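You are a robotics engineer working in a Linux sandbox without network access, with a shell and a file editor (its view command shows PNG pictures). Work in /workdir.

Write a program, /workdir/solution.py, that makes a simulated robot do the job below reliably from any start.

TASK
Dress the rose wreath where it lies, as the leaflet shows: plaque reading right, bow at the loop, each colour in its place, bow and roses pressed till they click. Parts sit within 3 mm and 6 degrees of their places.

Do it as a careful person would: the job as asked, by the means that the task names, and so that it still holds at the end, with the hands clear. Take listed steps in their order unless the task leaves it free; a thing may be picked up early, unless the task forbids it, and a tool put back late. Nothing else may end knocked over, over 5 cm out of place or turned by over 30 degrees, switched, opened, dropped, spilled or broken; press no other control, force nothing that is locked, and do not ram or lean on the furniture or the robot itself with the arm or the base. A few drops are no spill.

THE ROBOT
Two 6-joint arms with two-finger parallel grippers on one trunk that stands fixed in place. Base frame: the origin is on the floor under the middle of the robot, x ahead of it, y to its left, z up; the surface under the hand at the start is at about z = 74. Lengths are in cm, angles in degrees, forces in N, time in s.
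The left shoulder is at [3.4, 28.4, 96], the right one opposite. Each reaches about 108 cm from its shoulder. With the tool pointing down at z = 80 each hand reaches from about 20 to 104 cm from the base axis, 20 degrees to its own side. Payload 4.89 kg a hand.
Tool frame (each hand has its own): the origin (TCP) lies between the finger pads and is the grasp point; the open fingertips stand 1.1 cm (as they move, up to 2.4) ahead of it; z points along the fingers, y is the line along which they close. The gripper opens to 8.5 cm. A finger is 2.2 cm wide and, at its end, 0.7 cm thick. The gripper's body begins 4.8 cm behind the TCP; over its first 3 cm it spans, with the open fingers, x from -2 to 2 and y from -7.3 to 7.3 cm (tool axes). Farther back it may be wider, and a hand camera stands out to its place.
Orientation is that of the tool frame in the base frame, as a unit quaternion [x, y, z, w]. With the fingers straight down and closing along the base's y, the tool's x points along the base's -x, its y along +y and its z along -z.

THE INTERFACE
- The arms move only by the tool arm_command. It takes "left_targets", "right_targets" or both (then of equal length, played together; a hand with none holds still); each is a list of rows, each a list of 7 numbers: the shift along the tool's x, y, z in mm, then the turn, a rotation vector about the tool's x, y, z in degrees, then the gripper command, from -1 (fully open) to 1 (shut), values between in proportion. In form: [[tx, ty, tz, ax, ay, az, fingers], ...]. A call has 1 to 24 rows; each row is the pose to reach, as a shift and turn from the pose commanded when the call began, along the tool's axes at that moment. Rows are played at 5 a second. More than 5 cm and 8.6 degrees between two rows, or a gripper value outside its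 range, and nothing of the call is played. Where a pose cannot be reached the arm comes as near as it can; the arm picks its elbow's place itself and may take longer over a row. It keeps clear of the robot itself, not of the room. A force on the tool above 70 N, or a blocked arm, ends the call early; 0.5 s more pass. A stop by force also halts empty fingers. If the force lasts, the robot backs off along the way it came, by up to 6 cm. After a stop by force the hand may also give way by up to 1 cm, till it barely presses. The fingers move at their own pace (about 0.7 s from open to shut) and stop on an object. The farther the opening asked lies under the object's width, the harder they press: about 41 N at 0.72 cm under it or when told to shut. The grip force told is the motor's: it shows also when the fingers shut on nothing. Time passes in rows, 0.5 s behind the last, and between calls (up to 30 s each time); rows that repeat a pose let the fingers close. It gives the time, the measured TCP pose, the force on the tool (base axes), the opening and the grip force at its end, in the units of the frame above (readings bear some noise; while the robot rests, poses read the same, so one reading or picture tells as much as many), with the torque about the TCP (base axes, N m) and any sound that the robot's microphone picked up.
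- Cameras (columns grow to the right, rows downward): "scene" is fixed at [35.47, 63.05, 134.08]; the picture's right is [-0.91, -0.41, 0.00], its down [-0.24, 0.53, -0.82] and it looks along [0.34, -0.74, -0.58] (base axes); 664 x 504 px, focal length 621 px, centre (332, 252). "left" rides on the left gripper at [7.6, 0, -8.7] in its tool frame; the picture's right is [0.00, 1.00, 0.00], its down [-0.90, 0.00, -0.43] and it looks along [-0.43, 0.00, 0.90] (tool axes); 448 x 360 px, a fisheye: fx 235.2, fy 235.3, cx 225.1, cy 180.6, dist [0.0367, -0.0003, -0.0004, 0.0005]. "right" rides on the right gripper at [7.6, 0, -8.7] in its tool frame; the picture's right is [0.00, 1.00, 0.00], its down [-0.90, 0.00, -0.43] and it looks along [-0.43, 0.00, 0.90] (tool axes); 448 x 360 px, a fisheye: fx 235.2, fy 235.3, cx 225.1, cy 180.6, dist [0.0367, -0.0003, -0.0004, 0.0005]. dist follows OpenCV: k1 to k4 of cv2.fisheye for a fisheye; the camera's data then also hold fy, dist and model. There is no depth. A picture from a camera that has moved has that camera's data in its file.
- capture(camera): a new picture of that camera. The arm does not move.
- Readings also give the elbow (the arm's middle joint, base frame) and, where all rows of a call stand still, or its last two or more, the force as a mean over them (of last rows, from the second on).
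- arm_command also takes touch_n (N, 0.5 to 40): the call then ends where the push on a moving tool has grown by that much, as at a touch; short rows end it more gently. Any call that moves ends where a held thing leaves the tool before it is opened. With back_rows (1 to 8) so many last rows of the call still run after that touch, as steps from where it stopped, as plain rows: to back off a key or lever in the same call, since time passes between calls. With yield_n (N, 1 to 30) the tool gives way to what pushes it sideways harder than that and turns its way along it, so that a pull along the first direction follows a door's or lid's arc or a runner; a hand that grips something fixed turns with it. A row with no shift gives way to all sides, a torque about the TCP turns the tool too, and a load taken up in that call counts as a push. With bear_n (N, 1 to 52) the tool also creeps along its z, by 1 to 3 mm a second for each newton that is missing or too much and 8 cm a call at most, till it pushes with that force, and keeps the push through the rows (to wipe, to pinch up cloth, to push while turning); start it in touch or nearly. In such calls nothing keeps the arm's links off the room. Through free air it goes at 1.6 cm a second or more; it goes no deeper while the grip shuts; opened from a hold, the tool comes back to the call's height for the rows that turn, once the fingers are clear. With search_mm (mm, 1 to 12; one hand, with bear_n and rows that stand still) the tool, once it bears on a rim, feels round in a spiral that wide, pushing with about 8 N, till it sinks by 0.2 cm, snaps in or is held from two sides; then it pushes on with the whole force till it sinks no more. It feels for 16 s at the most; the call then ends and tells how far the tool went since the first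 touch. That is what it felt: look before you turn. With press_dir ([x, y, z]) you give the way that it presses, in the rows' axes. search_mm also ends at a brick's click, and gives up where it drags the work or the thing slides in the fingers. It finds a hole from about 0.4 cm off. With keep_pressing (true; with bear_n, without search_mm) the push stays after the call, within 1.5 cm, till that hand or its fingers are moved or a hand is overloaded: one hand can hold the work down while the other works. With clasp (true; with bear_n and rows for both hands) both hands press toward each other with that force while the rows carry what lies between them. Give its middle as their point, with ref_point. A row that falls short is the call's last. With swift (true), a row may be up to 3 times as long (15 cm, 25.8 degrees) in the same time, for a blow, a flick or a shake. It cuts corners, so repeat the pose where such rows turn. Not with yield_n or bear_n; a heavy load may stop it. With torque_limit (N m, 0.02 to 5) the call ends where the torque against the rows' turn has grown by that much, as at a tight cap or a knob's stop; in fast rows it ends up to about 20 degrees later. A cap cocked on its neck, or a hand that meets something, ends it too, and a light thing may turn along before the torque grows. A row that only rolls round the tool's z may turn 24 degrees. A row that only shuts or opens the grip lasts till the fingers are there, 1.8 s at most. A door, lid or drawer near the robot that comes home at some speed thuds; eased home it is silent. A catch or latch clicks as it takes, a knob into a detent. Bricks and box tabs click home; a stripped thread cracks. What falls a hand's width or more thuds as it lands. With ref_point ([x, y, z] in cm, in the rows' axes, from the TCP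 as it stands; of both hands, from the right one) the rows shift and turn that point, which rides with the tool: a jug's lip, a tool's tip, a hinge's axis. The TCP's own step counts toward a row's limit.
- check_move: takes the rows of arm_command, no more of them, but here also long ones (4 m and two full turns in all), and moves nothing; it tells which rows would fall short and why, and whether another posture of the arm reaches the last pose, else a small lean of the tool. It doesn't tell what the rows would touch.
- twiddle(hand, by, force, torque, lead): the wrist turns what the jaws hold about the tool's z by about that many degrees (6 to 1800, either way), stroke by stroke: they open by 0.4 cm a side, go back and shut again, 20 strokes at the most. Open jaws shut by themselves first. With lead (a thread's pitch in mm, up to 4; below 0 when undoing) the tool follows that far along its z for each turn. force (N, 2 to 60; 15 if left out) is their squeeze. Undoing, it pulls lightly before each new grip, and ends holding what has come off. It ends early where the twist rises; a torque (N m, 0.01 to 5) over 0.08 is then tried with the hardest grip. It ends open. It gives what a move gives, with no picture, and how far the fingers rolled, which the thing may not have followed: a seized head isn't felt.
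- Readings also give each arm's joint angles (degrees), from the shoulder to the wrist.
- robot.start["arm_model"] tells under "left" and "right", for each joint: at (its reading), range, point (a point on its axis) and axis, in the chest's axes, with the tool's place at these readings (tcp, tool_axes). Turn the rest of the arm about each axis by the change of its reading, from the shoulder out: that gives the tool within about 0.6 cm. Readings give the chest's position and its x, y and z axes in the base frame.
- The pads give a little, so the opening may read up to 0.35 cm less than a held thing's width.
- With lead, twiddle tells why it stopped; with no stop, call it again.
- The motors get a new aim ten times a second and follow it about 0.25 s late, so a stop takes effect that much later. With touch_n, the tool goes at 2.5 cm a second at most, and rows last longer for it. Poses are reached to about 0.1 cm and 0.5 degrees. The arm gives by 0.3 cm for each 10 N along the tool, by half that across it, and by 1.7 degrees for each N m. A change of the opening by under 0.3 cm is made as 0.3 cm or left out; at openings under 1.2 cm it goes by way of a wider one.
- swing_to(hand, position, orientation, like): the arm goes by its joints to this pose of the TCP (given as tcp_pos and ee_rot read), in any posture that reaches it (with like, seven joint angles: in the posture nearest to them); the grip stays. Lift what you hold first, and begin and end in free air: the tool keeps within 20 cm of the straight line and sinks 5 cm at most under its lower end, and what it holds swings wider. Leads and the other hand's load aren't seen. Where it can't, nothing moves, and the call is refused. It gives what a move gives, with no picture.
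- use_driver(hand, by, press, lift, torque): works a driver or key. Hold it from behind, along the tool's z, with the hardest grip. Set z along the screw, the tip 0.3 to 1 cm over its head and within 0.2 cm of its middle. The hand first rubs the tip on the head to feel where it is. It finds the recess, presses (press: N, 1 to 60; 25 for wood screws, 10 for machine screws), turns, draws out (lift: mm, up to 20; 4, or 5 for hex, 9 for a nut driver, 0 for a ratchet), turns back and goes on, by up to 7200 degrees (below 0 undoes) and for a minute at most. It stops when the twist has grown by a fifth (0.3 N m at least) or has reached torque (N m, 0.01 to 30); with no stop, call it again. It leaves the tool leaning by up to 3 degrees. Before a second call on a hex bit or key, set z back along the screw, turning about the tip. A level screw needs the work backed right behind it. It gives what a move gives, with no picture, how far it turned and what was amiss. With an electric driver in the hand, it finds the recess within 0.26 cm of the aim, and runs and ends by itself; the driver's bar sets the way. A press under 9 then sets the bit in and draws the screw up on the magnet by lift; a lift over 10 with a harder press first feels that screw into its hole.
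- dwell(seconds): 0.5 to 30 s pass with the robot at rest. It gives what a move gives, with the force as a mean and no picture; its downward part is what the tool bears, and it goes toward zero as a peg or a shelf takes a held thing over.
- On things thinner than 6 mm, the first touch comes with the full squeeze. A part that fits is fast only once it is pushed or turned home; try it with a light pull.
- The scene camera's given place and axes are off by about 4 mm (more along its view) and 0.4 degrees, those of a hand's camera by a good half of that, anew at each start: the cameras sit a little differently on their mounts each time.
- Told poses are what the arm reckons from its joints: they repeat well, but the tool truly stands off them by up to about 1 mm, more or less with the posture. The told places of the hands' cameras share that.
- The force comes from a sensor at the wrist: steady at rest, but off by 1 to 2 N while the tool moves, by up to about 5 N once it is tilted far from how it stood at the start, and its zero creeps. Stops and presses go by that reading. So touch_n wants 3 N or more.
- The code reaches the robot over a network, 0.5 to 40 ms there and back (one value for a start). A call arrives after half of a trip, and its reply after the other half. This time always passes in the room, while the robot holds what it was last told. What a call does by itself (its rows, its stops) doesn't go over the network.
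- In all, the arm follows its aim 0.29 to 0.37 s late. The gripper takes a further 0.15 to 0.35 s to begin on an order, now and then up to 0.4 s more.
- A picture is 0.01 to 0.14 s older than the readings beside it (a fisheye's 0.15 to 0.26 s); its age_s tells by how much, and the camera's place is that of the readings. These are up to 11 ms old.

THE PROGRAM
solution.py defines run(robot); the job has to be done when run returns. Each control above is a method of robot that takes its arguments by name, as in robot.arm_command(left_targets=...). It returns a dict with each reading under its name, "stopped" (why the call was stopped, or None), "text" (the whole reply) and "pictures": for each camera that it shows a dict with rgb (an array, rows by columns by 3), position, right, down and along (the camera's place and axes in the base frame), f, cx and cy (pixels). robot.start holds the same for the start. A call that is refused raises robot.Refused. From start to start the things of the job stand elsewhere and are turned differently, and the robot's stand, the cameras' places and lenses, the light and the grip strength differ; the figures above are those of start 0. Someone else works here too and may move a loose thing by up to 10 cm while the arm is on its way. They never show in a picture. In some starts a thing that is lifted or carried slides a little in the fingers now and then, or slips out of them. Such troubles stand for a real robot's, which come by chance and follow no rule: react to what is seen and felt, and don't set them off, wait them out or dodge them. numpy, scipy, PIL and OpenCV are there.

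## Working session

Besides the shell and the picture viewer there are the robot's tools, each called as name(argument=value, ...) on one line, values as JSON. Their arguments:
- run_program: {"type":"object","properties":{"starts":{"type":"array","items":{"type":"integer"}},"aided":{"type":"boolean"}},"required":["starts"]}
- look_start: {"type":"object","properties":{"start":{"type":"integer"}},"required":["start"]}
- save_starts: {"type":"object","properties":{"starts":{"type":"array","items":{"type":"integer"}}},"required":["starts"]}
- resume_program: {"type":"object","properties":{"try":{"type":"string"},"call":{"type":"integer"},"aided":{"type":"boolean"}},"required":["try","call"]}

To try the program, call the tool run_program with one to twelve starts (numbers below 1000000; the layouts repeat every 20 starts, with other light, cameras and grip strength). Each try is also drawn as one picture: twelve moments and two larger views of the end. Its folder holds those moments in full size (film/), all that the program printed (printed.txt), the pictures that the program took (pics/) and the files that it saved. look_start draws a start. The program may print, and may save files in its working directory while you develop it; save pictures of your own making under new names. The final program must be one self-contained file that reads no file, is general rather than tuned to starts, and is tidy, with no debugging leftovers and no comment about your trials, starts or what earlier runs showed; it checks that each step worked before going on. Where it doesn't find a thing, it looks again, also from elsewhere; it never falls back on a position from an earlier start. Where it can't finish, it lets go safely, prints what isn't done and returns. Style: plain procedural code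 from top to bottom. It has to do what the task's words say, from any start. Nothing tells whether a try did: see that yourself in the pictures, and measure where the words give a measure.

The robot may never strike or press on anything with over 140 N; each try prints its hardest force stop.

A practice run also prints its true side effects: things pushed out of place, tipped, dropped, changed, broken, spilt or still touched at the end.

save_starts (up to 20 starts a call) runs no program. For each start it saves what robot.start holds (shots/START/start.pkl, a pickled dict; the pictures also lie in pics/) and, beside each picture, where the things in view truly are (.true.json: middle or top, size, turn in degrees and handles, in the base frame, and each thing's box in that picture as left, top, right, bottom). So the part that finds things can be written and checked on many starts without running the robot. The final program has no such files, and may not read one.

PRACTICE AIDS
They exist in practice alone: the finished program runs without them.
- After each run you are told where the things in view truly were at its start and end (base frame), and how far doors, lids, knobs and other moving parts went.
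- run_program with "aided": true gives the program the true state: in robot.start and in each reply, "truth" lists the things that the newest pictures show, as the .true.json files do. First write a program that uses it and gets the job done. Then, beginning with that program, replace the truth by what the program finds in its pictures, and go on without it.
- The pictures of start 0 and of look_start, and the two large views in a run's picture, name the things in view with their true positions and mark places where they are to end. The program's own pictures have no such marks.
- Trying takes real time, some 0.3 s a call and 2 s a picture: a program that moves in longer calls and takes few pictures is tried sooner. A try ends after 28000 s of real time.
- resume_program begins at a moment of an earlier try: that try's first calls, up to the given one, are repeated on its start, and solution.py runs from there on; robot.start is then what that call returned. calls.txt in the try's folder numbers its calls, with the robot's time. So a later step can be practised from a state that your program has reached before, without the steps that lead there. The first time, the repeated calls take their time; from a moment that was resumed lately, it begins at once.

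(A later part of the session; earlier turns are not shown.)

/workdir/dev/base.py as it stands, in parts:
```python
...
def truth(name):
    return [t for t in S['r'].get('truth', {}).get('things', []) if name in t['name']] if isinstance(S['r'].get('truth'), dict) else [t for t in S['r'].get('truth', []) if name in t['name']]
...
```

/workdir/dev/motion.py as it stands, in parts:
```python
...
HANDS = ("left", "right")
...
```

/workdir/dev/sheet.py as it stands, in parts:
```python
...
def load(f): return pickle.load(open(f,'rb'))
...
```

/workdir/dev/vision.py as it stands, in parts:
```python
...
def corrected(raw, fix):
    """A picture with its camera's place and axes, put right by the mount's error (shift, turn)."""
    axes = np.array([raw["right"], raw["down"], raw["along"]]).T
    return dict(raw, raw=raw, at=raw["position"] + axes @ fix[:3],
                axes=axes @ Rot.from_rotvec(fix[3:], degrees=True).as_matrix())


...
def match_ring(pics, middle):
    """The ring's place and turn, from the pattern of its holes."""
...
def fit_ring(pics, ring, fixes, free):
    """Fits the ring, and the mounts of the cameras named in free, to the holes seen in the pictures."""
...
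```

```bash
cd /workdir; cat dev/vision.py; cat dev/parts.py
```

```text
# ---------------------------------------------------------------- cameras

def corrected(raw, fix):
    """A picture with its camera's place and axes, put right by the mount's error (shift, turn)."""
    axes = np.array([raw["right"], raw["down"], raw["along"]]).T
    return dict(raw, raw=raw, at=raw["position"] + axes @ fix[:3],
                axes=axes @ Rot.from_rotvec(fix[3:], degrees=True).as_matrix())


def project(pic, points):
    d = (np.asarray(points) - pic["at"]) @ pic["axes"]
    side = np.hypot(d[..., 0], d[..., 1]) + 1e-9
    off = np.arctan2(side, d[..., 2])
    if "dist" in pic:
        scale = off * np.polyval([*pic["dist"][::-1], 1.0], off * off) / side
    else:
        scale = np.tan(np.minimum(off, 1.5)) / side
    return d[..., :2] * scale[..., None] * [pic["f"], pic.get("fy", pic["f"])] + [pic["cx"], pic["cy"]]


def sample(image, uv):
    uv = uv.astype(np.float32)
    return cv2.remap(image, uv[..., 0], uv[..., 1], cv2.INTER_LINEAR)


def level_grid(middle, half, cell):
    """Points of a level square round the middle; rows run along x, columns along y."""
    steps = np.arange(-round(half / cell), round(half / cell) + 1) * cell
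    x, y = np.meshgrid(steps, steps, indexing="ij")
    return np.asarray(middle) + np.stack([x, y, 0 * x], -1)


def blur(image, sigma):
    return cv2.GaussianBlur(image.astype(np.float32), (0, 0), sigma)


def log_grey(pic):
    return np.log(pic["rgb"].astype(np.float32).mean(2) + 12)


# ---------------------------------------------------------------- the ring

HOLES = np.array([[7.5 * np.cos(a), -7.5 * np.sin(a), 0] for a in np.radians(40 * np.arange(9))]
                 + [[0, 2.4, 0], [0, -2.4, 0]])


def on_ring(ring, points):
    """Base-frame places of points given in the ring's frame: x to the loop, z = 0 on its top."""
    return np.asarray(points, float) @ turn(UP, ring[3]).T + ring[:3]


def rough_ring(pics, top):
    """The ring's middle: a light band with green leaves round a dark inside. None if it isn't seen."""
    grid = level_grid([65, 0, top], 50, 0.4)
    r = np.linalg.norm(level_grid([0, 0, 0], 12, 0.4), axis=-1)
    band, inside, outside = [(m / m.sum()).astype(np.float32) for m in
                             ((r > 5.8) & (r < 9), r < 4.6, (r > 10.2) & (r < 11.5))]
    total = 0
    for pic in pics:
        uv = project(pic, grid)
        rgb = np.log(sample(pic["rgb"], uv).astype(np.float32) + 12)
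        green = np.minimum(rgb[..., 1] - rgb[..., 0], rgb[..., 1] - rgb[..., 2])
        grey = np.maximum(rgb.mean(2), np.log(50))
        light = np.minimum(cv2.filter2D(grey, -1, band - inside), cv2.filter2D(grey, -1, band - outside))
        leaves = cv2.filter2D(np.clip(green - blur(green, 8), 0, 0.2), -1, band)
        total = total + np.maximum(light, 0) * leaves
    best = np.unravel_index(np.argmax(total), total.shape)
    return grid[best] if total[best] > 0.003 else None


def darkness(pic, grid):
    """How much each grid point looks like a small dark hole with light wood all round it."""
    grey = sample(log_grey(pic), project(pic, grid))
    soft = blur(grey, 1.0)
    around = [np.roll(soft, (round(5.5 * np.cos(a)), round(5.5 * np.sin(a))), (0, 1)) for a in np.arange(12) * np.pi / 6]
    return np.clip(np.min(around, 0) - soft, 0, 0.8)


def match_ring(pics, middle):
    """The ring's place and turn, from the pattern of its holes."""
    grid = level_grid(middle, 12, 0.1)
    dark = blur(sum(cv2.dilate(darkness(pic, grid), np.ones((5, 5), np.uint8)) for pic in pics), 1.5) / len(pics)
    best = (-1, None)
    for yaw in np.arange(-180, 180, 1.0):
        cells = np.round(HOLES @ turn(UP, yaw).T * 10).astype(int) + 120
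        score = sum(dark[i - 30:i + 31, j - 30:j + 31] for i, j, _ in cells) / len(HOLES)
        i, j = np.unravel_index(np.argmax(score), score.shape)
        if score[i, j] > best[0]:
            best = (score[i, j], np.r_[grid[i + 90, j + 90], yaw])
    return best[1] if best[0] > 0.15 else None


def hole_pixel(pic, place, reach):
    """Where the hole near this place lies in the picture; None if it isn't plainly seen."""
    grid = level_grid(place, 1.6, 0.1)
    dark = darkness(pic, grid) * (np.linalg.norm(grid - place, axis=-1) <= reach)
    if dark.max() < 0.3:
        return None
    spot = grid[np.unravel_index(np.argmax(blur(dark, 1.0)), dark.shape)]
    for _ in range(2):
        grid = level_grid(spot, 0.6, 0.04)
        grey = sample(pic["rgb"].astype(np.float32).mean(2), project(pic, grid))
        r = np.linalg.norm(grid - spot, axis=-1)
        light = np.median(grey[(r > 0.45) & (r < 0.6)])
        weight = np.clip((light - grey) / (light - grey[r < 0.3].min() + 1e-6), 0.25, 0.6) - 0.25
        weight *= r < 0.45
        spot = np.tensordot(weight, grid, 2) / max(weight.sum(), 1e-9)
    return project(pic, spot) if 0.12 < np.count_nonzero(weight) * 0.04 ** 2 < 0.5 else None


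def fit_ring(pics, ring, fixes, free):
    """Fits the ring, and the mounts of the cameras named in free, to the holes seen in the pictures."""
    for reach in (0.9, 0.4):
        sights = []
        for pic in pics:
            pic = corrected(pic["raw"], fixes[pic["hand"]])
            found = [(k, hole_pixel(pic, place, reach)) for k, place in enumerate(on_ring(ring, HOLES))]
            found = [(k, uv) for k, uv in found if uv is not None]
            if len(found) >= 3:
                sights.append((pic, [k for k, _ in found], np.array([uv for _, uv in found])))
        if len(sights) < len(pics) - len(free):
            raise Trouble("the ring's holes are not seen")

        def misfit(x):
            mounts = dict(fixes, **{hand: x[4 + 6 * i:10 + 6 * i] for i, hand in enumerate(free)})
            errors = [project(corrected(pic["raw"], mounts[pic["hand"]]), on_ring(x[:4], HOLES[ks])) - uv
                      for pic, ks, uv in sights]
            return np.r_[np.concatenate(errors).ravel(), x[4:]]
        fit = least_squares(misfit, np.concatenate([ring] + [fixes[hand] for hand in free]), loss="soft_l1", f_scale=0.7)
        ring, fixes = fit.x[:4], dict(fixes, **{hand: fit.x[4 + 6 * i:10 + 6 * i] for i, hand in enumerate(free)})
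    return ring, fixes, np.sqrt(np.mean(fit.fun ** 2))


# ---------------------------------------------------------------- colours

# Each material's range of log(R/G), log(B/G), with grey half way between the ring's white and the board's blue.
TINTS = {"board": [(-0.15, 0.11), (-0.02, 0.02)], "white": [(0.02, -0.01), (0.10, -0.12)],
         "wood": [(0.17, -0.23), (0.50, -0.85)], "leaf": [(-0.02, -0.22), (-0.09, -0.85)],
         "yellow": [(0.11, -0.29), (0.35, -1.20)], "pink": [(0.25, 0.08), (1.10, 0.35)],
         "purple": [(0.15, 0.22), (0.55, 0.85)], "plaque": [(0.06, 0.05), (0.08, 0.17)],
         "bow": [(-0.38, 0.00), (-1.30, -0.03)]}


def tint(rgb):
    light = np.log(rgb.astype(np.float32) + 6)
    return light[..., ::2] - light[..., 1:2]


def colour_cast(pics, ring):
    """The tint that a camera gives to grey, taken from the ring's face and the board round it."""
    white = np.concatenate([HOLES[:9] * f for f in (0.8, 0.88, 1.12, 1.2)])
    board = np.concatenate([HOLES[1:9] * f - 1.4 * UP for f in (1.45, 1.5, 1.55)])
    middles = []
    for points in (white, board):
        rgb = np.concatenate([sample(blur(pic["rgb"], 1), project(pic, on_ring(ring, points))[None])[0] for pic in pics])
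        middles.append(np.median(tint(rgb[rgb.mean(1) > 45]), 0))
    return np.mean(middles, 0)


def materials(rgb, cast):
    """For each material, how likely each pixel is to show it."""
    rgb = blur(rgb, 0.7)
    seen = tint(rgb) - cast
    noise = 0.022 + 1.5 / (rgb.mean(2) + 6)
    odds = {}
    for name, (a, b) in TINTS.items():
        line = np.subtract(b, a)
        along = np.clip((seen - a) @ line / (line @ line), 0, 1)
        odds[name] = (1 + (((seen - a - along[..., None] * line) ** 2).sum(2) / noise ** 2) / 6) ** -4
    total = sum(odds.values())
    lit = np.clip((rgb.max(2) - 22) / 14, 0, 1)
    return {name: (lit * v / total).astype(np.float32) for name, v in odds.items()} | {"lit": lit}


# ---------------------------------------------------------------- the parts
# A part's frame: the origin in the middle of its underside, z up, x towards the loop once it is in place.

def circle(radius, z, count=12, y=0.0):
    a = np.arange(count) * 2 * np.pi / count
    return np.c_[radius * np.cos(a), radius * np.sin(a) + y, np.full(count, z)]


def box(xs, ys, zs):
    return np.array([(x, y, z) for x in xs for y in ys for z in zs], float)


def peg(length, y=0.0):
    return np.concatenate([circle(0.25, 0, 8, y), circle(0.25, 0.1 - length, 8, y), circle(0.17, -length, 8, y)])


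def rose_shape():
    head = [circle(r, z) for r, z in ((0.7, 0.05), (1.3, 0.4), (1.72, 0.95), (1.45, 1.4), (0.7, 1.72))]
    return [np.concatenate(head)]


def bow_shape():
    band = [(0.4, 0.62), (1.7, 0.22), (2.35, 0.2), (2.6, 0.68), (2.35, 1.16), (1.7, 1.14), (0.4, 0.72)]
    edges = [box(np.array([-1, 1]) * (0.22 + 0.3 * y), [y], [z]) for y, z in band]
    half = [np.concatenate(pair) for pair in zip(edges, edges[1:])]
    half += [np.array([(-0.3, 0.0, 0), (-0.1, 0.45, 0), (-2.5, 1.35, 0), tip]) for tip in ((-2.7, 2.15, 0), (-3.2, 0.95, 0))]
    return half + [piece * [1, -1, 1] for piece in half] + [box((-0.5, 0.5), (-0.42, 0.42), (0.1, 1.15))]


def plaque_outline(z):
    corner = circle(1.15, z, 16)
    return np.concatenate([corner + shift for shift in box((-0.65, 0.65), (-2.8, 2.8), [0])])


ROSE = dict(body=rose_shape(), pegs=[0.0], peg_length=1.0, middle=0.9, radius=1.75, round=True)
PARTS = {"pink": ROSE, "yellow": ROSE, "purple": ROSE,
         "bow": dict(body=bow_shape(), pegs=[0.0], peg_length=1.0, middle=0.6, radius=3.2, round=False),
         "plaque": dict(body=[plaque_outline(0.6)], pegs=[2.4, -2.4], peg_length=0.8, middle=0.6, radius=4.1, round=False)}


def finger_boxes(opening):
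    """The fingers as boxes in the tool's frame: tip, pad with its back, and knuckle."""
    w, tip = opening / 2, tip_ahead(opening)
    half = [((-1.1, 1.1), (w, w + 0.7), (tip - 0.7, tip)), ((-1.1, 1.1), (w, w + 1.45), (tip - 4.2, tip - 0.7)),
            ((-2.0, 2.0), (w, w + 3.4), (tip - 6.5, tip - 4.2))]
    return half + [(xs, (-ys[0], -ys[1]), zs) for xs, ys, zs in half]


def window(pic, middle, half, cell):
    """A cut-out round a place as a pinhole camera would see it, with what each pixel is made of."""
    reach = np.linalg.norm(middle - pic["at"])
    axes = swing(pic["axes"][:, 2], middle - pic["at"]) @ pic["axes"]
    flat = level_grid([0, 0, reach], half, cell).transpose(1, 0, 2)
    rgb = sample(pic["rgb"], project(pic, pic["at"] + flat @ axes.T))
    lens = np.array([[reach / cell, 0, len(flat) // 2], [0, reach / cell, len(flat) // 2], [0, 0, 1]]) @ axes.T
    view = dict(rgb=rgb, lens=lens, at=pic["at"], **materials(rgb, pic["cast"]))
    view["free"] = view["lit"] * (1 - silhouette(view, [c for c in pic["fingers"] if ((c - pic["at"]) @ axes[:, 2]).min() > 2]))
    return view


def pixels(view, points):
    h = (points - view["at"]) @ view["lens"].T
    return h[:, :2] / h[:, 2:]


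def silhouette(view, pieces):
    """The pixels that convex pieces cover in a cut-out."""
    mask = np.zeros(view["rgb"].shape[:2], np.uint8)
    if pieces:
        corners = np.round(16 * pixels(view, np.concatenate(pieces))).astype(np.int32)
        first = 0
        for piece in pieces:
            cv2.fillConvexPoly(mask, cv2.convexHull(corners[first:first + len(piece)]), 1, cv2.LINE_8, 4)
            first += len(piece)
    return mask


def climb(score, start, spread, rounds, crowd=20):
    """Seeks the highest score near a start by a shrinking random search."""
    random = np.random.default_rng(0)
    middle, spread = np.array(start, float), np.array(spread, float)
    best = (score(middle), middle)
    for _ in range(rounds):
        tries = middle + spread * random.standard_normal((crowd, len(middle)))
        scores = np.array([score(x) for x in tries])
        good = tries[np.argsort(-scores)[:crowd // 4]]
        spread = 0.6 * spread + 0.4 * np.sqrt(((good - middle) ** 2).mean(0))
        middle = good.mean(0)
        best = max(best, (scores.max(), good[0]), (score(middle), middle), key=lambda pair: pair[0])
    return best


def nudged(kind, place, x):
    """A part's place shifted by x[:3] and turned about its middle by x[3:6] degrees."""
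    p, R = place
    middle = PARTS[kind]["middle"]
    R1 = R @ cv2.Rodrigues(np.radians(x[3:6]))[0]
    return p + x[:3] + middle * (R[:, 2] - R1[:, 2]), R1


def prepare(views, kind):
    """Adds to each cut-out what its pixels say for and against the part's body and its pegs."""
    for view in views:
        body = view[kind]
        if kind == "plaque":
            body = cv2.morphologyEx(body, cv2.MORPH_CLOSE, cv2.getStructuringElement(cv2.MORPH_ELLIPSE, (9, 9)))
        view["for body"] = view["free"] * (2 * body - 1)
        view["for peg"] = view["free"] * (2 * np.minimum(1, view["wood"] + view["yellow"] + view["leaf"]) - 1)


def agreement(views, kind, place, peg_weight=0.0):
    """How well the part at this place explains the cut-outs, in pixels."""
    (p, R), part = place, PARTS[kind]
    body = [p + piece @ R.T for piece in part["body"]]
    pegs = [p + peg(part["peg_length"], y) @ R.T for y in part["pegs"]] if peg_weight else []
    total = 0.0
    for view in views:
        mask = silhouette(view, body)
        total += view["for body"][mask > 0].sum()
        if pegs:
            total += peg_weight * view["for peg"][silhouette(view, pegs) > mask].sum()
    return total


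def likeness(view, kind, place):
    """The share of the part's visible outline that has the part's colour, and the share that is visible."""
    p, R = place
    mask = silhouette(view, [p + piece @ R.T for piece in PARTS[kind]["body"]]) > 0
    seen = view["free"][mask].sum()
    return 0.5 + 0.5 * view["for body"][mask].sum() / max(seen, 1), seen / max(mask.sum(), 1)


def blob_middle(pics, kind, guess):
    """The place where the lines of sight to the part's colour meet."""
    radius = PARTS[kind]["radius"]
    for _ in range(3):
        A, b = 0.02 * np.eye(3), 0.02 * guess
        for pic in pics:
            view = window(pic, guess, radius + 1.5, 0.12)
            weight = cv2.erode(view[kind] * view["free"], np.ones((2, 2), np.uint8))
            rows, columns = np.indices(weight.shape)
            weight = weight * (np.hypot(rows - len(rows) // 2, columns - len(rows) // 2) < (radius + 1.2) / 0.12)
            if weight.sum() > 25:
                ray = unit(np.linalg.solve(view["lens"], [(weight * columns).sum(), (weight * rows).sum(), weight.sum()]))
                across = np.eye(3) - np.outer(ray, ray)
                A, b = A + across, b + across @ pic["at"]
        guess = np.linalg.solve(A, b)
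    return guess


def attitudes(kind):
    """A spread of ways in which the part may lie."""
    count = 80 if PARTS[kind]["round"] else 60
    z = 1 - (np.arange(count) + 0.5) * 2 / count
    ups = np.c_[np.sqrt(1 - z * z) * np.cos(2.4 * np.arange(count)), np.sqrt(1 - z * z) * np.sin(2.4 * np.arange(count)), z]
    yaws = [0] if PARTS[kind]["round"] else np.arange(0, 180 if kind == "plaque" else 360, 20)
    return [swing(UP, up) @ turn(UP, yaw) for up in ups if kind != "plaque" or up[2] > 0.5 for yaw in yaws]


def fit_part(pics, kind, guess):
    """The part's place and axes from pictures taken from several sides, and how well they fit (0 to 1)."""
    part = PARTS[kind]
    middle = blob_middle(pics, kind, guess)
    views = [window(pic, middle, part["radius"] + 1.3, 0.06) for pic in pics]
    prepare(views, kind)
    heart = np.array([-0.65 if kind == "bow" else 0, 0, part["middle"]])
    places = [(middle - R @ heart, R) for R in attitudes(kind)]
    places.sort(key=lambda place: -agreement(views, kind, place))
    peg_weight = 0.0 if kind == "plaque" else 1.0
    spin = 0 if part["round"] else 1
    results = []
    for place in places:
        if len(results) < 5 and all(unlike(kind, place[1], R) > 35 for _, _, R in results):
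            score, x = climb(lambda x: agreement(views, kind, nudged(kind, place, x), peg_weight), np.zeros(6),
                             [0.2, 0.2, 0.2, 9, 9, 9 * spin], 9, 16)
            results.append((score * (1 + 0.04 * place[1][2, 2]), nudged(kind, place, x), place[1]))
    place = max(results, key=lambda result: result[0])[1]
    _, x = climb(lambda x: agreement(views, kind, nudged(kind, place, x), peg_weight), np.zeros(6),
                 [0.08, 0.08, 0.08, 4, 4, 3 * spin], 18)
    place = nudged(kind, place, x)
    if kind == "plaque" and not reads_right(pics, place):
        place = place[0], place[1] @ turn(UP, 180)
    return place, np.median([likeness(view, kind, place)[0] for view in views]), views


def unlike(kind, A, B):
    return angle(A[:, 2], B[:, 2]) if PARTS[kind]["round"] else np.linalg.norm(rotvec(A.T @ B))


def reads_right(pics, place):
    """Whether the text's top is towards the place's x: the tall letters W and l stand in the word's left half."""
    p, R = place
    tall = box(np.arange(0.55, 1.0, 0.05), np.arange(0.0, 2.8, 0.05), [0.6])
    votes = 0.0
    for pic in pics:
        upright, inverted = [sample(log_grey(pic), project(pic, p + (tall * [s, s, 1]) @ R.T)[None]) for s in (1, -1)]
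        votes += np.clip(upright.mean() - np.percentile(upright, 10) - inverted.mean() + np.percentile(inverted, 10), -0.15, 0.15)
    return votes > 0
```

```bash
cd /workdir; cat dev/dbg.py; cat dev/sheet.py; cat dev/t7.py; cat dev/e4.py
```

```text
import time, pickle
T0 = time.time(); LIMIT = 900
_call = call
def call(control, **a):
    if time.time() - T0 > LIMIT: raise SystemExit('watchdog')
    r = _call(control, **a)
    for k in r:
        if 'out of reach' in k: print('!!', k[:5], r[k])
    return r
def snap(cam, name):
    r = call('capture', camera=cam)
    pickle.dump(dict(pic=r['pictures'][cam], now={k:v for k,v in state['now'].items() if k!='pictures'}, truth=r.get('truth')), open(f'{name}.pkl','wb'))
    return r
def things(name):
    t = state['now'].get('truth') or []
    return [x for x in t if name in x['name']]
def info(tag, h):
    r = state['now']
    extra = {k:v for k,v in r.items() if not k.startswith(('left_','right_','chest','left joints','right joints')) and k not in ('text','pictures','truth','stopped','clock')}
    print(f"{time.time()-T0:.0f}s/{r['clock']}", tag, r[h+'_tcp_pos'], 'F', r[h+'_wrist_force'], 'op', r[h+'_opening'], r[h+'_grip_force'], r['stopped'] or '', extra or '')
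def look_pose(target, dist, az, el):
    R = turn(UP,az) @ turn([0,1,0],-(el-25.5)) @ DOWN
    c = np.asarray(target) - dist*(R @ np.array([-0.4307, 0, 0.9025]))
    return c - R @ CAMERA_AT, R
import cv2,numpy as np,pickle
def load(f): return pickle.load(open(f,'rb'))
def sheet(ims,cols,out='/tmp/a.png'):
    h=max(i.shape[0] for i in ims); w=max(i.shape[1] for i in ims)
    ims=[cv2.copyMakeBorder(i,0,h-i.shape[0],0,w-i.shape[1],cv2.BORDER_CONSTANT) for i in ims]
    while len(ims)%cols: ims.append(np.zeros_like(ims[0]))
    cv2.imwrite(out,np.vstack([np.hstack(ims[i:i+cols]) for i in range(0,len(ims),cols)])[:,:,::-1])
def crop(im,u,v,r,z):
    im=cv2.copyMakeBorder(im,300,300,300,300,cv2.BORDER_CONSTANT); u=int(np.clip(u,-100,600))+300; v=int(np.clip(v,-100,500))+300
    return cv2.resize(im[v-r:v+r,u-r:u+r],None,fx=z,fy=z,interpolation=cv2.INTER_CUBIC)
for f in ('motion','vision','parts'): exec(open(f+'.py').read())
from sheet import *; import glob,json,time,sys
np.set_printoptions(precision=2,suppress=True,linewidth=200)
def getpic(f,fx,cast):
    x=load(f); p=x['pic']; n=x['now']; h=min(HANDS,key=lambda k:np.linalg.norm(np.array(n[k+'_tcp_pos'])-p['position']))
    P,R=np.array(n[h+'_tcp_pos']),Rot.from_quat(n[h+'_ee_rot']).as_matrix()
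    return corrected(dict(p,hand=h,cast=cast[h],fingers=[P+box(*b)@R.T for b in finger_boxes(n[h+'_opening'])]),fx[h])
def overlay(v,kind,place):
    p,R=place; im=v['rgb'].copy(); z=130/len(im); im=cv2.resize(im,(130,130))
    for pcs,c in ((PARTS[kind]['body'],(255,0,0)),([peg(PARTS[kind]['peg_length'],y) for y in PARTS[kind]['pegs']],(0,255,0))):
        m=cv2.resize(silhouette(v,[p+q@R.T for q in pcs])*255,(130,130))>127
        cv2.drawContours(im,cv2.findContours(m.astype(np.uint8),cv2.RETR_LIST,cv2.CHAIN_APPROX_NONE)[0],-1,c,1)
    return im
def kind_of(t): return [k for k in PARTS if k in t['name']][0]
def setup(d):
    T=load(d+'/truth.pkl'); ring,fx=load(d+'/cal.pkl')
    cast={h:colour_cast([corrected(load(f'{d}/cal_{h}_{k}.pkl')['pic'],fx[h]) for k in range(3)],ring) for h in HANDS}
    return T,ring,fx,cast
if __name__=='__main__':
  out=[]
  for d in sorted(glob.glob('../runs/005_*')):
    T,ring,fx,cast=setup(d)
    for i,t in enumerate(T):
        if not glob.glob(f'{d}/part_{i}_0.pkl'): continue
        kind=kind_of(t)
        if len(sys.argv)>1 and sys.argv[1] not in t['name']: continue
        pics=[getpic(f'{d}/part_{i}_{k}.pkl',fx,cast) for k in range(3)]
        t0=time.time(); (p,R),q,views=fit_part(pics,kind,np.array(t['centre'])+[.5,-.4,.3])
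        c={'bow':[-1.1,0,.12],'plaque':[0,0,-.1]}.get(kind,[0,0,.4])
        print(d[17:],kind,'err',p+R@c-t['centre'],'tilt',round(angle(R[:,2],UP)),t['tilt'],'yaw',round(np.degrees(np.arctan2(-R[1,1],-R[0,1]))) if kind in('bow','plaque') else '',t['yaw'],'up',R[2],'q %.2f %.1fs'%(q,time.time()-t0))
        out+=[overlay(v,kind,(p,R)) for v in views]
  sheet(out,12)
def ok(h,p,R):
    q=inverse(h,p,R); return q is not None and q[2]>14
def reachable(h,p,R):
    p=np.array(p,float)
    for i in range(15):
        if ok(h,p,R): break
        p=p+unit([6-p[0],SIDE[h]*42-p[1],0])*1.5
    return p,R
def run(robot):
    global LIMIT
    LIMIT=420
    begin(robot)
    T=robot.start['truth']; pickle.dump(T,open('truth.pkl','wb'))
    C=np.array([t for t in T if 'ring' in t['name']][0]['centre'])+[-1.4,0,0]; C[2]=76.2
    park=lambda h:(np.array([C[0]-18,SIDE[h]*36+C[1],96.]),DOWN)
    for k,dx in enumerate((2,-16)):
        go({h:reachable(h,C+[dx+7.6,SIDE[h]*23,19],DOWN) for h in HANDS})
        for h in HANDS: snap(h,f'over_{h}_{k}')
    for h in HANDS:
        o=OTHER[h]
        for k,(az,el) in enumerate(((-SIDE[h]*75,45),(0,30),(SIDE[h]*75,45))):
            g={h:reachable(h,*look_pose(C,20,az,el))}
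            if k==0: g[o]=park(o)
            try: go(g,settle=2); snap(h,f'cal_{h}_{k}')
            except Trouble as e: print(e)
        parts=[t for t in T if 'board' not in t['name'] and 'ring' not in t['name'] and ('rose' in t['name'] or 'bow' in t['name'] or 'plaque' in t['name']) and (t['centre'][1]-C[1])*SIDE[h]>0]
        parts.sort(key=lambda t:(-('rose' not in t['name']),-t['tilt'],t['centre'][2]))
        for t in parts[:3 if parts[2]['tilt'] else 2]:
            P=np.array(t['centre']); i=T.index(t)
            for k,(dx,dy) in enumerate(((-1,-9),(-10,0),(-1,9))):
                try: go({h:reachable(h,[P[0]+dx+7.6,P[1]+dy,83.5],DOWN)},settle=2); snap(h,f'part_{i}_{k}')
                except Trouble as e: print(e)
        go({h:park(h)})
    info('end','left')
```

```bash
cd /workdir; cat dev/e3.py; ls runs; ls runs/004_start13 | head -50; cat runs/004_start13/printed.txt | head -60; python3 -c "
import json
print(json.dumps(json.load(open('shots/13/pics/000_scene.true.json')))[:3000])" 2>/dev/null || ls shots/13 shots/13/*
```

```text
def show(h, name, spot, rolls, back=2.0):
    v = OTHER[h]; sg = SIDE[h]
    Rh = turn([1,0,0],-sg*35)@DOWN; Rv = turn([1,0,0],sg*55)@DOWN
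    spot = np.array(spot,float); cam = spot - 11*Rv[:,2]
    go({h:(spot-back*Rh[:,2], Rh@turn(UP,rolls[0])), v:(cam-Rv@CAMERA_AT-10*Rv[:,2], Rv)}, {v:0})
    go({v:(cam-Rv@CAMERA_AT, Rv)})
    snap(h, name+'_own')
    for a in rolls:
        go({h:(spot-back*Rh[:,2], Rh@turn(UP,a))}, settle=2)
        snap(v, f'{name}_{a}')
    go({v:(cam-Rv@CAMERA_AT-10*Rv[:,2], Rv)})
    go({v:(np.array([50,-sg*30,95.]), DOWN), h:(np.array([55,sg*10,90.]), DOWN)})
    info('shown',h)
def pick(h, p, R, w, wg):
    p=np.array(p,float)
    go({h:(p+[0,0,8], R)}, {h:w}, settle=3)
    go({h:(p, R)}, step=1.5, settle=2); info('down',h)
    for g in wg:
        set_opening(h,g); info(f'grip {g}',h)
    go({h:(p+[0,0,9], R)}, step=1.5); info('lifted',h)
def insert(h,p,R,w,name,press=True):
    p=np.array(p,float)
    go({h:(p+[0,0,6], R)}); go({h:(p+[0,0,1.6], R)}, step=2, settle=2); info('over',h); snap(h,name+'_over')
    move({h:(p-[0,0,.3], R)}, step=0.15, settle=0, touch_n=3); info('touch',h)
    print(things(name))
    if press:
        for f in (5,10,15,20,28):
            r=call('arm_command', **{h+'_targets':[row(h)]*5}, bear_n=f); info(f'bear {f}',h)
            if 'click' in r['text']: break
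        print(r['text']); print(things(name))
    set_opening(h,w); info('open',h); go({h:(p+[0,0,9],R)},step=2); snap(h,name+'_done'); print(things(name))
def run(robot):
    begin(robot)
    C=np.array([70.9,8.5,0]); hole=lambda k: C+7.5*np.array([np.cos(np.radians(-40*k)),np.sin(np.radians(-40*k)),0])
    go({'left':(np.array([50,35,95.]), DOWN)})
    p=[80.9,-9.5,78.0]; R=turn(UP,90)@DOWN
    pick('right', p, R, 5.4, [3.8,3.4]); show('right','plaque',[46,0,88],(-90,-45,0,45,90)); insert('right',C+[0,0,78.3],R,5,'plaque',False)
    go({'right':(np.array([50,-30,95.]), DOWN)})
    p=[80.9,26.5,78.4]
    pick('left', p, DOWN, 6.6, [5.6,5.2,4.9]); show('left','bow',[46,0,88],(-135,-90,-45,0,45,90,135)); insert('left',hole(0)+[0,0,78.5],DOWN,6.2,'bow')
    p=[71.4,23.5,78.8]
    pick('left', p, DOWN, 4.8, [3.0]); insert('left',hole(1)+[0,0,78.9],turn(UP,50)@DOWN,4.4,'pink')
    for p,g in (([71.4,29.5,78.8],2.6),):
        pick('left', p, DOWN, 4.8, [g]); go({'left':(np.array(p),DOWN)},step=1); set_opening('left',4.6); go({'left':(np.array(p)+[0,0,10],DOWN)})
    p=[71.4,-6.5,78.8]; go({'left':(np.array([50,35,95.]), DOWN)})
    pick('right', p, DOWN, 4.8, [0]); go({'right':(np.array(p),DOWN)},step=1); set_opening('right',4.6); go({'right':(np.array(p)+[0,0,10],DOWN)})
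    info('end','left')
002_start0
003_start13
004_start13
005_start1
005_start11
005_start14
005_start15
005_start2
005_start9
bow_-135.pkl
bow_-45.pkl
bow_-90.pkl
bow_0.pkl
bow_135.pkl
bow_45.pkl
bow_90.pkl
bow_over.pkl
bow_own.pkl
calls.txt
film
film.png
pics
plaque_-45.pkl
plaque_-90.pkl
plaque_0.pkl
plaque_45.pkl
plaque_90.pkl
plaque_done.pkl
plaque_over.pkl
plaque_own.pkl
printed.txt
solution.py
7s/7.7 down [80.97, -9.49, 78.03] F [0.5, -0.7, 0.8] op 5.41 0.1  
9s/9.0 grip 3.8 [80.97, -9.49, 78.03] F [0.5, -0.6, 0.3] op 3.8 0.1  
11s/10.3 grip 3.4 [80.97, -9.49, 78.03] F [0.2, -0.6, 0.4] op 3.53 2.2  
14s/12.4 lifted [80.91, -9.48, 87.05] F [0.3, -0.6, -0.4] op 3.53 2.4  
50s/32.0 shown [54.98, -10.06, 89.95] F [0.3, 0.0, 0.1] op 3.53 3.0  
58s/37.0 over [70.88, 8.51, 79.89] F [0.1, -1.0, 0.7] op 3.53 3.0  
67s/40.5 touch [70.95, 8.45, 78.13] F [0.4, -0.8, 0.5] op 3.53 36.3 stopped in row 13 (right hand): the force on the tool changed by as much as was asked; the commanded pose now lies on the row's line, as far along as the tool got {'stopped in row 13 (right hand)': "the force on the tool changed by as much as was asked; the commanded pose now lies on the row's line, as far along as the tool got"}
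[{'name': 'welcome plaque', 'centre': [70.9, 8.4, 76.2], 'size': [7.9, 3.6, 1.4], 'yaw': -89.0, 'tilt': 0, 'foot_top_z': [75.5, 76.9]}]
68s/41.8 open [70.95, 8.44, 78.13] F [0.3, -1.2, 0.3] op 5.02 0.0  
[{'name': 'welcome plaque', 'centre': [70.9, 8.4, 76.1], 'size': [7.9, 3.6, 1.4], 'yaw': -89.0, 'tilt': 0, 'foot_top_z': [75.4, 76.8]}]
80s/52.2 down [80.94, 26.47, 78.37] F [0.2, -0.7, 1.2] op 6.63 0.2  
81s/53.5 grip 5.6 [80.94, 26.47, 78.38] F [0.1, -0.6, 1.0] op 5.64 0.0  
82s/54.6 grip 5.2 [80.94, 26.47, 78.38] F [-0.3, -0.6, 0.9] op 5.25 0.1  
85s/56.2 grip 4.9 [80.94, 26.47, 78.4] F [0.4, -0.7, 1.2] op 5.21 18.8  
88s/58.5 lifted [80.89, 26.49, 87.43] F [0.7, -0.1, -0.6] op 5.21 19.1  
138s/85.7 shown [55.01, 9.91, 89.98] F [-0.2, -0.2, 0.5] op 5.21 18.4  
144s/89.5 over [78.38, 8.55, 80.13] F [0.1, -0.1, 0.8] op 5.21 18.6  
151s/92.7 touch [78.41, 8.45, 78.65] F [-0.6, 0.3, 1.7] op 5.21 18.9 stopped in row 13 (left hand): the force on the tool changed by as much as was asked; the commanded pose now lies on the row's line, as far along as the tool got {'stopped in row 13 (left hand)': "the force on the tool changed by as much as was asked; the commanded pose now lies on the row's line, as far along as the tool got"}
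[{'name': 'card bow', 'centre': [77.4, 8.5, 76.5], 'size': [5.2, 4.2, 2.2], 'yaw': -90.0, 'tilt': 0, 'foot_top_z': [75.3, 77.6]}]
156s/94.3 bear 5 [78.41, 8.45, 78.63] F [-1.0, 0.2, 4.3] op 5.21 18.8  
160s/96.0 bear 10 [78.38, 8.46, 78.56] F [-3.5, 1.4, 9.5] op 5.21 18.5  {'heard': 'snap'}
164s/97.7 bear 15 [78.39, 8.46, 78.53] F [-3.7, 1.8, 14.2] op 5.21 19.1  
169s/99.4 bear 20 [78.45, 8.47, 78.29] F [-5.2, 2.0, 20.1] op 5.15 18.9  
175s/101.1 bear 28 [78.46, 8.47, 78.28] F [-6.7, 3.2, 27.8] op 5.15 18.7  
clock: 101.1
left_tcp_pos: [78.46, 8.47, 78.28]
left_ee_rot: [0.004, 1.0, 0.0, 0.002]
left_wrist_force: [-6.7, 3.2, 27.8]
left_mean force: [-6.8, 3.02, 26.74]
left_ft_torque: [0.04, 0.37, 0.03]
left_opening: 5.15
left_grip_force: 18.7
left_joint angles: [15.2, 53.7, 0.0, 64.9, 118.9, 90.1, 14.8]
left_elbow: [38.89, 32.42, 121.2]
right_tcp_pos: [50.01, -29.96, 95.14]
right_ee_rot: [0.0, 1.0, -0.003, 0.001]
right_wrist_force: [0.4, 0.0, 0.2]
right_mean force: [0.41, -0.01, -0.03]
right_ft_torque: [0.0, 0.06, 0.01]
right_opening: 0.0
right_grip_force: 31.7
right_joint angles: [-1.6, -0.7, 0.0, 120.0, 119.4, 90.3, -1.6]
right_elbow: [5.49, -41.3, 138.49]
left joints allow a turn about the tool's z of: [190.0, -160.0]
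chest position: [-0.08, 0.01, 96.0]
chest axes: [[1.0, 0.0, 0.0009], [0.0, 1.0, 0.0], [-0.0009, 0.0, 1.0]]
[{'name': 'card bow', 'centre': [77.4, 8.5, 76.4], 'size': [5.2, 4.2, 2.2], 'yaw': -90.0, 'tilt': 0, 'foot_top_z': [75.2, 77.5]}]
180s/103.2 open [78.45, 8.47, 78.28] F [0.3, 0.1, 0.2] op 6.27 0.1  
Traceback (most recent call last):
  File "solution.py", line 225, in run
    pick('left', p, DOWN, 6.6, [5.6,5.2,4.9]); show('left','bow',[46,0,88],(-135,-90,-45,0,45,90,135)); insert('left',hole(0)+[0,0,78.5],DOWN,6.2,'bow')
                                                                                                        ~~~~~~^^^^^^^^^^^^^^^^^^^^^^^^^^^^^^^^^^^^^^^^^^
  File "solution.py", line 216, in insert
    set_opening(h,w); info('open',h); go({h:(p+[0,0,9],R)},step=2); snap(h,name+'_done'); print(things(name))
                                      ~~^^^^^^^^^^^^^^^^^^^^^^^^^^
  File "solution.py", line 147, in go
{"time_s": 0.0, "things": [{"name": "welcome plaque", "centre": [80.9, -9.5, 75.8], "size": [7.9, 3.6, 1.4], "yaw": -90.0, "tilt": 0, "foot_top_z": [75.1, 76.5], "box": [269, 202, 309, 227]}, {"name": "pink wreath rose", "centre": [55.1, -10.2, 75.4], "size": [3.4, 3.4, 2.8], "yaw": -117.0, "tilt": 0, "foot_top_z": [74.0, 76.8], "box": [407, 257, 431, 276]}, {"name": "yellow wreath rose", "centre": [57.6, 14.5, 75.4], "size": [3.4, 3.4, 2.8], "yaw": -111.0, "tilt": 0, "foot_top_z": [74.0, 76.8], "box": [295, 336, 323, 358]}, {"name": "purple wreath rose", "centre": [71.4, 29.5, 76.5], "size": [3.4, 3.4, 2.8], "yaw": -90.0, "tilt": 0, "foot_top_z": [75.1, 77.9], "box": [135, 348, 166, 373]}, {"name": "pink wreath rose", "centre": [71.4, 23.5, 76.5], "size": [3.4, 3.4, 2.8], "yaw": -90.0, "tilt": 0, "foot_top_z": [75.1, 77.9], "box": [171, 324, 201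, 346]}, {"name": "yellow wreath rose", "centre": [71.4, -12.5, 76.5], "size": [3.4, 3.4, 2.8], "yaw": -90.0, "tilt": 0, "foot_top_z": [75.1, 77.9], "box": [331, 212, 354, 228]}, {"name": "purple wreath rose", "centre": [56.0, 0.5, 75.4], "size": [3.4, 3.4, 2.8], "yaw": -47.0, "tilt": 0, "foot_top_z": [74.0, 76.8], "box": [365, 288, 391, 309]}, {"name": "pink wreath rose", "centre": [55.2, 31.0, 75.4], "size": [3.4, 3.4, 2.8], "yaw": 117.0, "tilt": 0, "foot_top_z": [74.0, 76.8], "box": [220, 421, 254, 448]}, {"name": "yellow wreath rose", "centre": [71.4, -6.5, 76.5], "size": [3.4, 3.4, 2.8], "yaw": -90.0, "tilt": 0, "foot_top_z": [75.1, 77.9], "box": [310, 227, 333, 244]}, {"name": "card bow", "centre": [79.9, 26.5, 76.2], "size": [5.2, 4.2, 2.2], "yaw": -90.0, "tilt": 0, "foot_top_z": [75.1, 77.3], "box": [102, 306, 148, 340]}, {"name": "wreath ring", "centre": [72.3, 8.5, 75.5], "size": [19.0, 21.9, 1.4], "yaw": -90.0, "tilt": 0, "foot_top_z": [74.8, 76.2], "box": [200, 250, 328, 336]}, {"name": "wreath project board", "centre": [73.9, 8.5, 75.0], "size": [70.0, 30.0, 2.1], "yaw": -90.0, "tilt": 0, "foot_top_z": [74.0, 76.1], "box": [0, 172, 446, 504]}]}
```

View /workdir/start0/pics/000_scene.png

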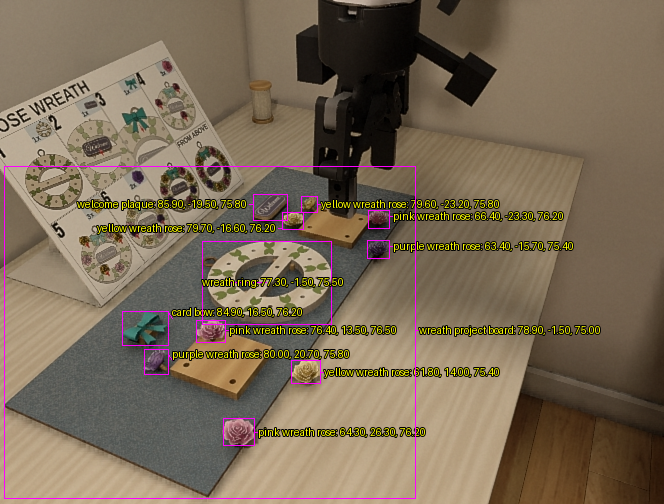

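```bash
cd /workdir; python3 - <<'E'
import json,glob,numpy as np
for s in range(20):
    T={}
    for f in sorted(glob.glob(f'shots/{s}/pics/*.true.json')):
        for t in json.load(open(f))['things']: T[(t['name'],tuple(t['centre']))]=t
    T=list(T.values())
    C=np.array([t for t in T if 'ring' in t['name']][0]['centre'])-[1.4,0,0]
    out=[]
    for t in T:
        n=t['name']
        if 'ring' in n or 'board' in n: continue
        if not any(k in n for k in('rose','bow','plaque')): continue
        k='B' if 'bow' in n else 'Q' if 'plaque' in n else {'pi':'p','ye':'y','pu':'u'}[n[:2]]
        c=t['centre']
        out.append(f"{k}({c[0]-C[0]:.0f},{c[1]-C[1]:.0f},{c[2]-74:.1f}"+(f" t{t['tilt']}" if t['tilt'] else '')+(f" y{t['yaw']:.0f}" if k in'BQ' else '')+')')
    print(s,C[:2].round(0),' '.join(sorted(out)))
E
```

```text
0 [76. -2.] B(9,18,2.2 y-90) Q(10,-18,1.8 y-90) p(-12,28,2.2) p(-9,-22,2.2) p(1,15,2.5) u(-12,-14,1.4) u(4,22,1.8 t51) y(-14,16,1.4) y(4,-15,2.2) y(4,-22,1.8 t51)
1 [71. -6.] B(7,21,1.9 t30 y-52) Q(13,-14,1.5 y-19) p(-6,-24,1.8 t51) p(-9,29,2.2) p(1,15,2.5) u(-13,-17,1.4) u(1,21,2.5) y(-6,15,2.5) y(1,-15,2.5) y(1,-21,2.5)
2 [66.  8.] B(13,21,1.9 y-42) Q(11,-16,1.5 t28 y-179) p(-14,-17,1.4) p(-6,26,2.2) p(1,15,2.5) u(-6,-15,2.5) u(1,21,2.5) y(-14,17,1.4) y(3,-14,1.8 t51) y(3,-21,1.8 t51)
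3 [66.  8.] B(11,18,2.2 y-90) Q(9,-15,1.5 t27 y14) p(-14,23,1.4) p(-5,-28,2.2) p(1,15,2.5) u(-14,-15,1.4) u(1,21,2.5) y(-15,9,1.4) y(1,-15,2.5) y(3,-21,1.8 t51)
4 [61. -2.] B(10,21,1.9 t30 y-128) Q(15,-18,1.5 y-166) p(-6,-21,2.5) p(-7,31,2.2) p(0,15,2.5) u(-13,-15,1.4) u(3,22,1.8 t51) y(-12,19,1.4) y(0,-15,2.5) y(7,-20,2.2)
5 [71.  4.] B(13,16,2.4 t58 y-103) Q(13,-18,1.5 t27 y124) p(-11,22,2.2) p(-6,-21,2.5) p(1,15,2.5) u(-15,-19,1.4) u(1,21,2.5) y(-13,8,1.4) y(1,-21,2.5) y(4,-15,1.8 t51)
6 [61. -2.] B(14,19,1.9 t30 y-3) Q(16,-13,1.5 y177) p(-12,22,2.2) p(-9,-26,2.2) p(0,15,2.5) u(-11,-16,2.2) u(0,21,2.5) y(-14,14,1.4) y(0,-15,2.5) y(4,-22,2.2)
7 [66.  8.] B(13,17,2.4 t58 y-56) Q(17,-13,1.5 y-101) p(-7,28,2.2) p(-9,-25,2.2) p(1,15,2.5) u(-12,-15,2.2) u(1,21,2.5) y(-13,15,1.4) y(1,-21,2.5) y(7,-15,2.2)
8 [66.  4.] B(13,16,1.9 t30 y-5) Q(13,-21,1.5 t27 y-164) p(-11,21,2.2) p(-8,-29,2.2) p(1,15,2.5) u(-6,-15,2.5) u(1,21,2.5) y(-12,15,1.4) y(5,-22,2.2) y(6,-13,2.2)
9 [71.  4.] B(6,21,2.4 t58 y72) Q(11,-21,1.5 t27 y11) p(-6,-30,2.2) p(-6,21,2.5) p(1,15,2.5) u(-10,-15,2.2) u(1,21,2.5) y(-13,18,1.3 t63) y(1,-15,2.5) y(1,-21,2.5)
10 [61.  4.] B(7,15,1.9 t30 y-111) Q(6,-16,1.5 y-80) p(-13,-23,1.4) p(-14,28,1.4) p(0,15,2.5) u(-16,-16,1.4) u(0,21,2.5) y(-15,19,1.4) y(0,-15,2.5) y(0,-21,2.5)
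11 [76.  8.] B(9,15,1.9 t30 y-102) Q(12,-16,1.5 t27 y179) p(-12,-17,2.2) p(-7,25,2.2) p(1,15,2.5) u(-6,-15,2.5) u(1,21,2.5) y(-6,15,2.5) y(1,-15,2.5) y(1,-21,2.5)
12 [71.  4.] B(13,17,2.4 t58 y-48) Q(13,-20,1.5 t27 y6) p(-10,-22,2.2) p(-13,20,1.4) p(4,15,1.8 t51) u(-10,-13,2.2) u(1,21,2.5) y(-6,15,2.5) y(1,-15,2.5) y(1,-21,2.5)
13 [71.  8.] B(9,18,2.2 y-90) Q(10,-18,1.8 y-90) p(-16,-19,1.4) p(-16,22,1.4) p(1,15,2.5) u(-15,-8,1.4) u(1,21,2.5) y(-13,6,1.4) y(1,-15,2.5) y(1,-21,2.5)
14 [66.  8.] B(9,22,2.4 t58 y3) Q(15,-17,1.5 y55) p(-6,-24,2.2) p(-6,21,2.5) p(1,15,2.5) u(-13,-19,1.3 t63) u(1,21,2.5) y(-13,12,1.4) y(1,-21,2.5) y(4,-14,2.2)
15 [61.  8.] B(12,15,2.4 t58 y-103) Q(16,-7,1.5 y89) p(-12,23,1.4 t14) p(-6,-21,2.5) p(0,15,2.5) u(-10,-16,2.2) u(0,21,2.5) y(-4,12,1.8 t51) y(0,-21,2.5) y(5,-14,2.2)
16 [61.  4.] B(7,22,1.9 y139) Q(7,-16,1.5 y101) p(-14,21,1.4) p(-8,-27,2.2) p(0,15,2.5) u(-15,-18,1.4) u(0,21,2.5) y(-13,14,1.3 t63) y(0,-15,2.5) y(0,-21,2.5)
17 [71.  4.] B(17,8,1.9 y82) Q(9,-14,1.5 y-171) p(-5,24,2.2) p(-9,-24,2.2) p(4,15,2.2) u(-15,-14,1.4) u(1,21,2.5) y(-11,14,2.2) y(1,-15,2.5) y(1,-21,2.5)
18 [61.  8.] B(15,18,1.9 y-58) Q(16,-21,1.5 y-83) p(-6,-27,2.2) p(-7,26,2.2) p(3,15,1.8 t51) u(-11,-14,2.2) u(0,21,2.5) y(-9,14,1.8 t51) y(0,-15,2.5) y(0,-21,2.5)
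19 [71.  8.] B(11,22,1.9 t30 y-151) Q(13,-20,1.5 t27 y-174) p(-11,-22,2.2) p(-12,28,2.2) p(1,15,2.5) u(-9,-16,1.8 t51) u(4,21,1.8 t51) y(-10,14,2.2) y(1,-21,2.5) y(4,-14,1.8 t51)
```

```bash
cd /workdir/dev; nproc; python3 - <<'E'
exec(open('t7.py').read().split("if __name__")[0])
for d in sorted(glob.glob('../runs/005_*')):
    T=load(d+'/truth.pkl'); ring,fx=load(d+'/cal.pkl')
    C=np.array([t for t in T if 'ring' in t['name']][0]['centre'])+[-1.4,0,.7]
    print(d[8:],'true',C,'joint',ring)
    for h in HANDS:
        pics=[corrected(dict(load(f'{d}/cal_{h}_{k}.pkl')['pic'],hand=h),np.zeros(6)) for k in range(3)]
        r0=match_ring(pics,C)
        r,f,res=fit_ring(pics,r0,{k:np.zeros(6) for k in HANDS},[h])
        print('  ',h,r-np.r_[C,0],f[h],round(res,2),'| joint',fx[h])
E
```

```text
2
005_start1 true [70.9 -6.5 76.2] joint [70.93 -6.48 76.16  0.04]
   left [-0.    0.02  0.04  0.  ] [-0.31 -0.19 -0.05  0.04 -0.08  0.  ] 0.16 | joint [-0.32 -0.23  0.01  0.01 -0.06 -0.02]
   right [ 0.07  0.02 -0.11 -0.04] [-0.11 -0.12 -0.23  0.1   0.03 -0.02] 0.15 | joint [-0.12 -0.07 -0.3   0.15  0.07 -0.09]
005_start11 true [75.9  8.5 76.2] joint [75.89  8.45 76.24  0.66]
   left [-0.04  0.   -0.03 -0.  ] [ 0.15 -0.1   0.6  -0.16  0.11  0.15] 0.22 | joint [-0.01 -0.03  0.55 -0.13  0.49 -0.36]
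   right [ 0.03 -0.11  0.16 -0.03] [-0.02  0.21 -1.22 -0.29  0.22  0.04] 0.2 | joint [-0.14  0.08 -1.11 -0.37  0.67 -0.51]
005_start14 true [65.9  8.5 76.2] joint [65.89  8.53 76.16 -0.09]
   left [ 0.01  0.08 -0.07 -0.02] [ 0.2  -0.14 -0.04 -0.12  0.23  0.18] 0.18 | joint [ 0.2  -0.13 -0.07 -0.12  0.14  0.21]
   right [-0.04 -0.02  0.03 -0.2 ] [-0.01 -0.03  0.01  0.3   0.2   0.13] 0.16 | joint [-0.02 -0.05  0.06  0.32  0.29  0.06]
005_start15 true [60.9  8.5 76.2] joint [60.89  8.51 76.23 -0.27]
   left [-0.03  0.06  0.06 -0.34] [-0.09 -0.04 -0.23  0.    0.02  0.19] 0.2 | joint [-0.12 -0.07 -0.21 -0.03  0.04  0.15]
   right [-0.   -0.05 -0.01 -0.25] [ 0.05  0.26 -0.14 -0.29  0.07  0.05] 0.17 | joint [ 0.06  0.28 -0.18 -0.31  0.11  0.08]
005_start2 true [65.9  8.5 76.2] joint [65.88  8.48 76.2   0.26]
   left [-0.11 -0.02 -0.03  0.3 ] [-0.14 -0.02 -0.1   0.02  0.03 -0.11] 0.2 | joint [-0.11 -0.   -0.08 -0.1  -0.02 -0.07]
   right [ 0.06 -0.02  0.05  0.04] [ 0.01  0.03  0.23 -0.24  0.16 -0.07] 0.17 | joint [-0.01  0.    0.22 -0.13  0.25 -0.24]
005_start9 true [70.9  3.5 76.2] joint [70.91  3.53 76.15 -0.36]
   left [ 0.05  0.15 -0.08 -0.5 ] [-0.04  0.04 -0.11 -0.03 -0.02  0.05] 0.25 | joint [-0.09 -0.   -0.13 -0.1  -0.04 -0.13]
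   right [-0.03 -0.07 -0.11  0.07] [-0.13 -0.04 -0.07  0.06  0.16  0.06] 0.15 | joint [ 0.    0.03 -0.12  0.09 -0.05  0.42]
```

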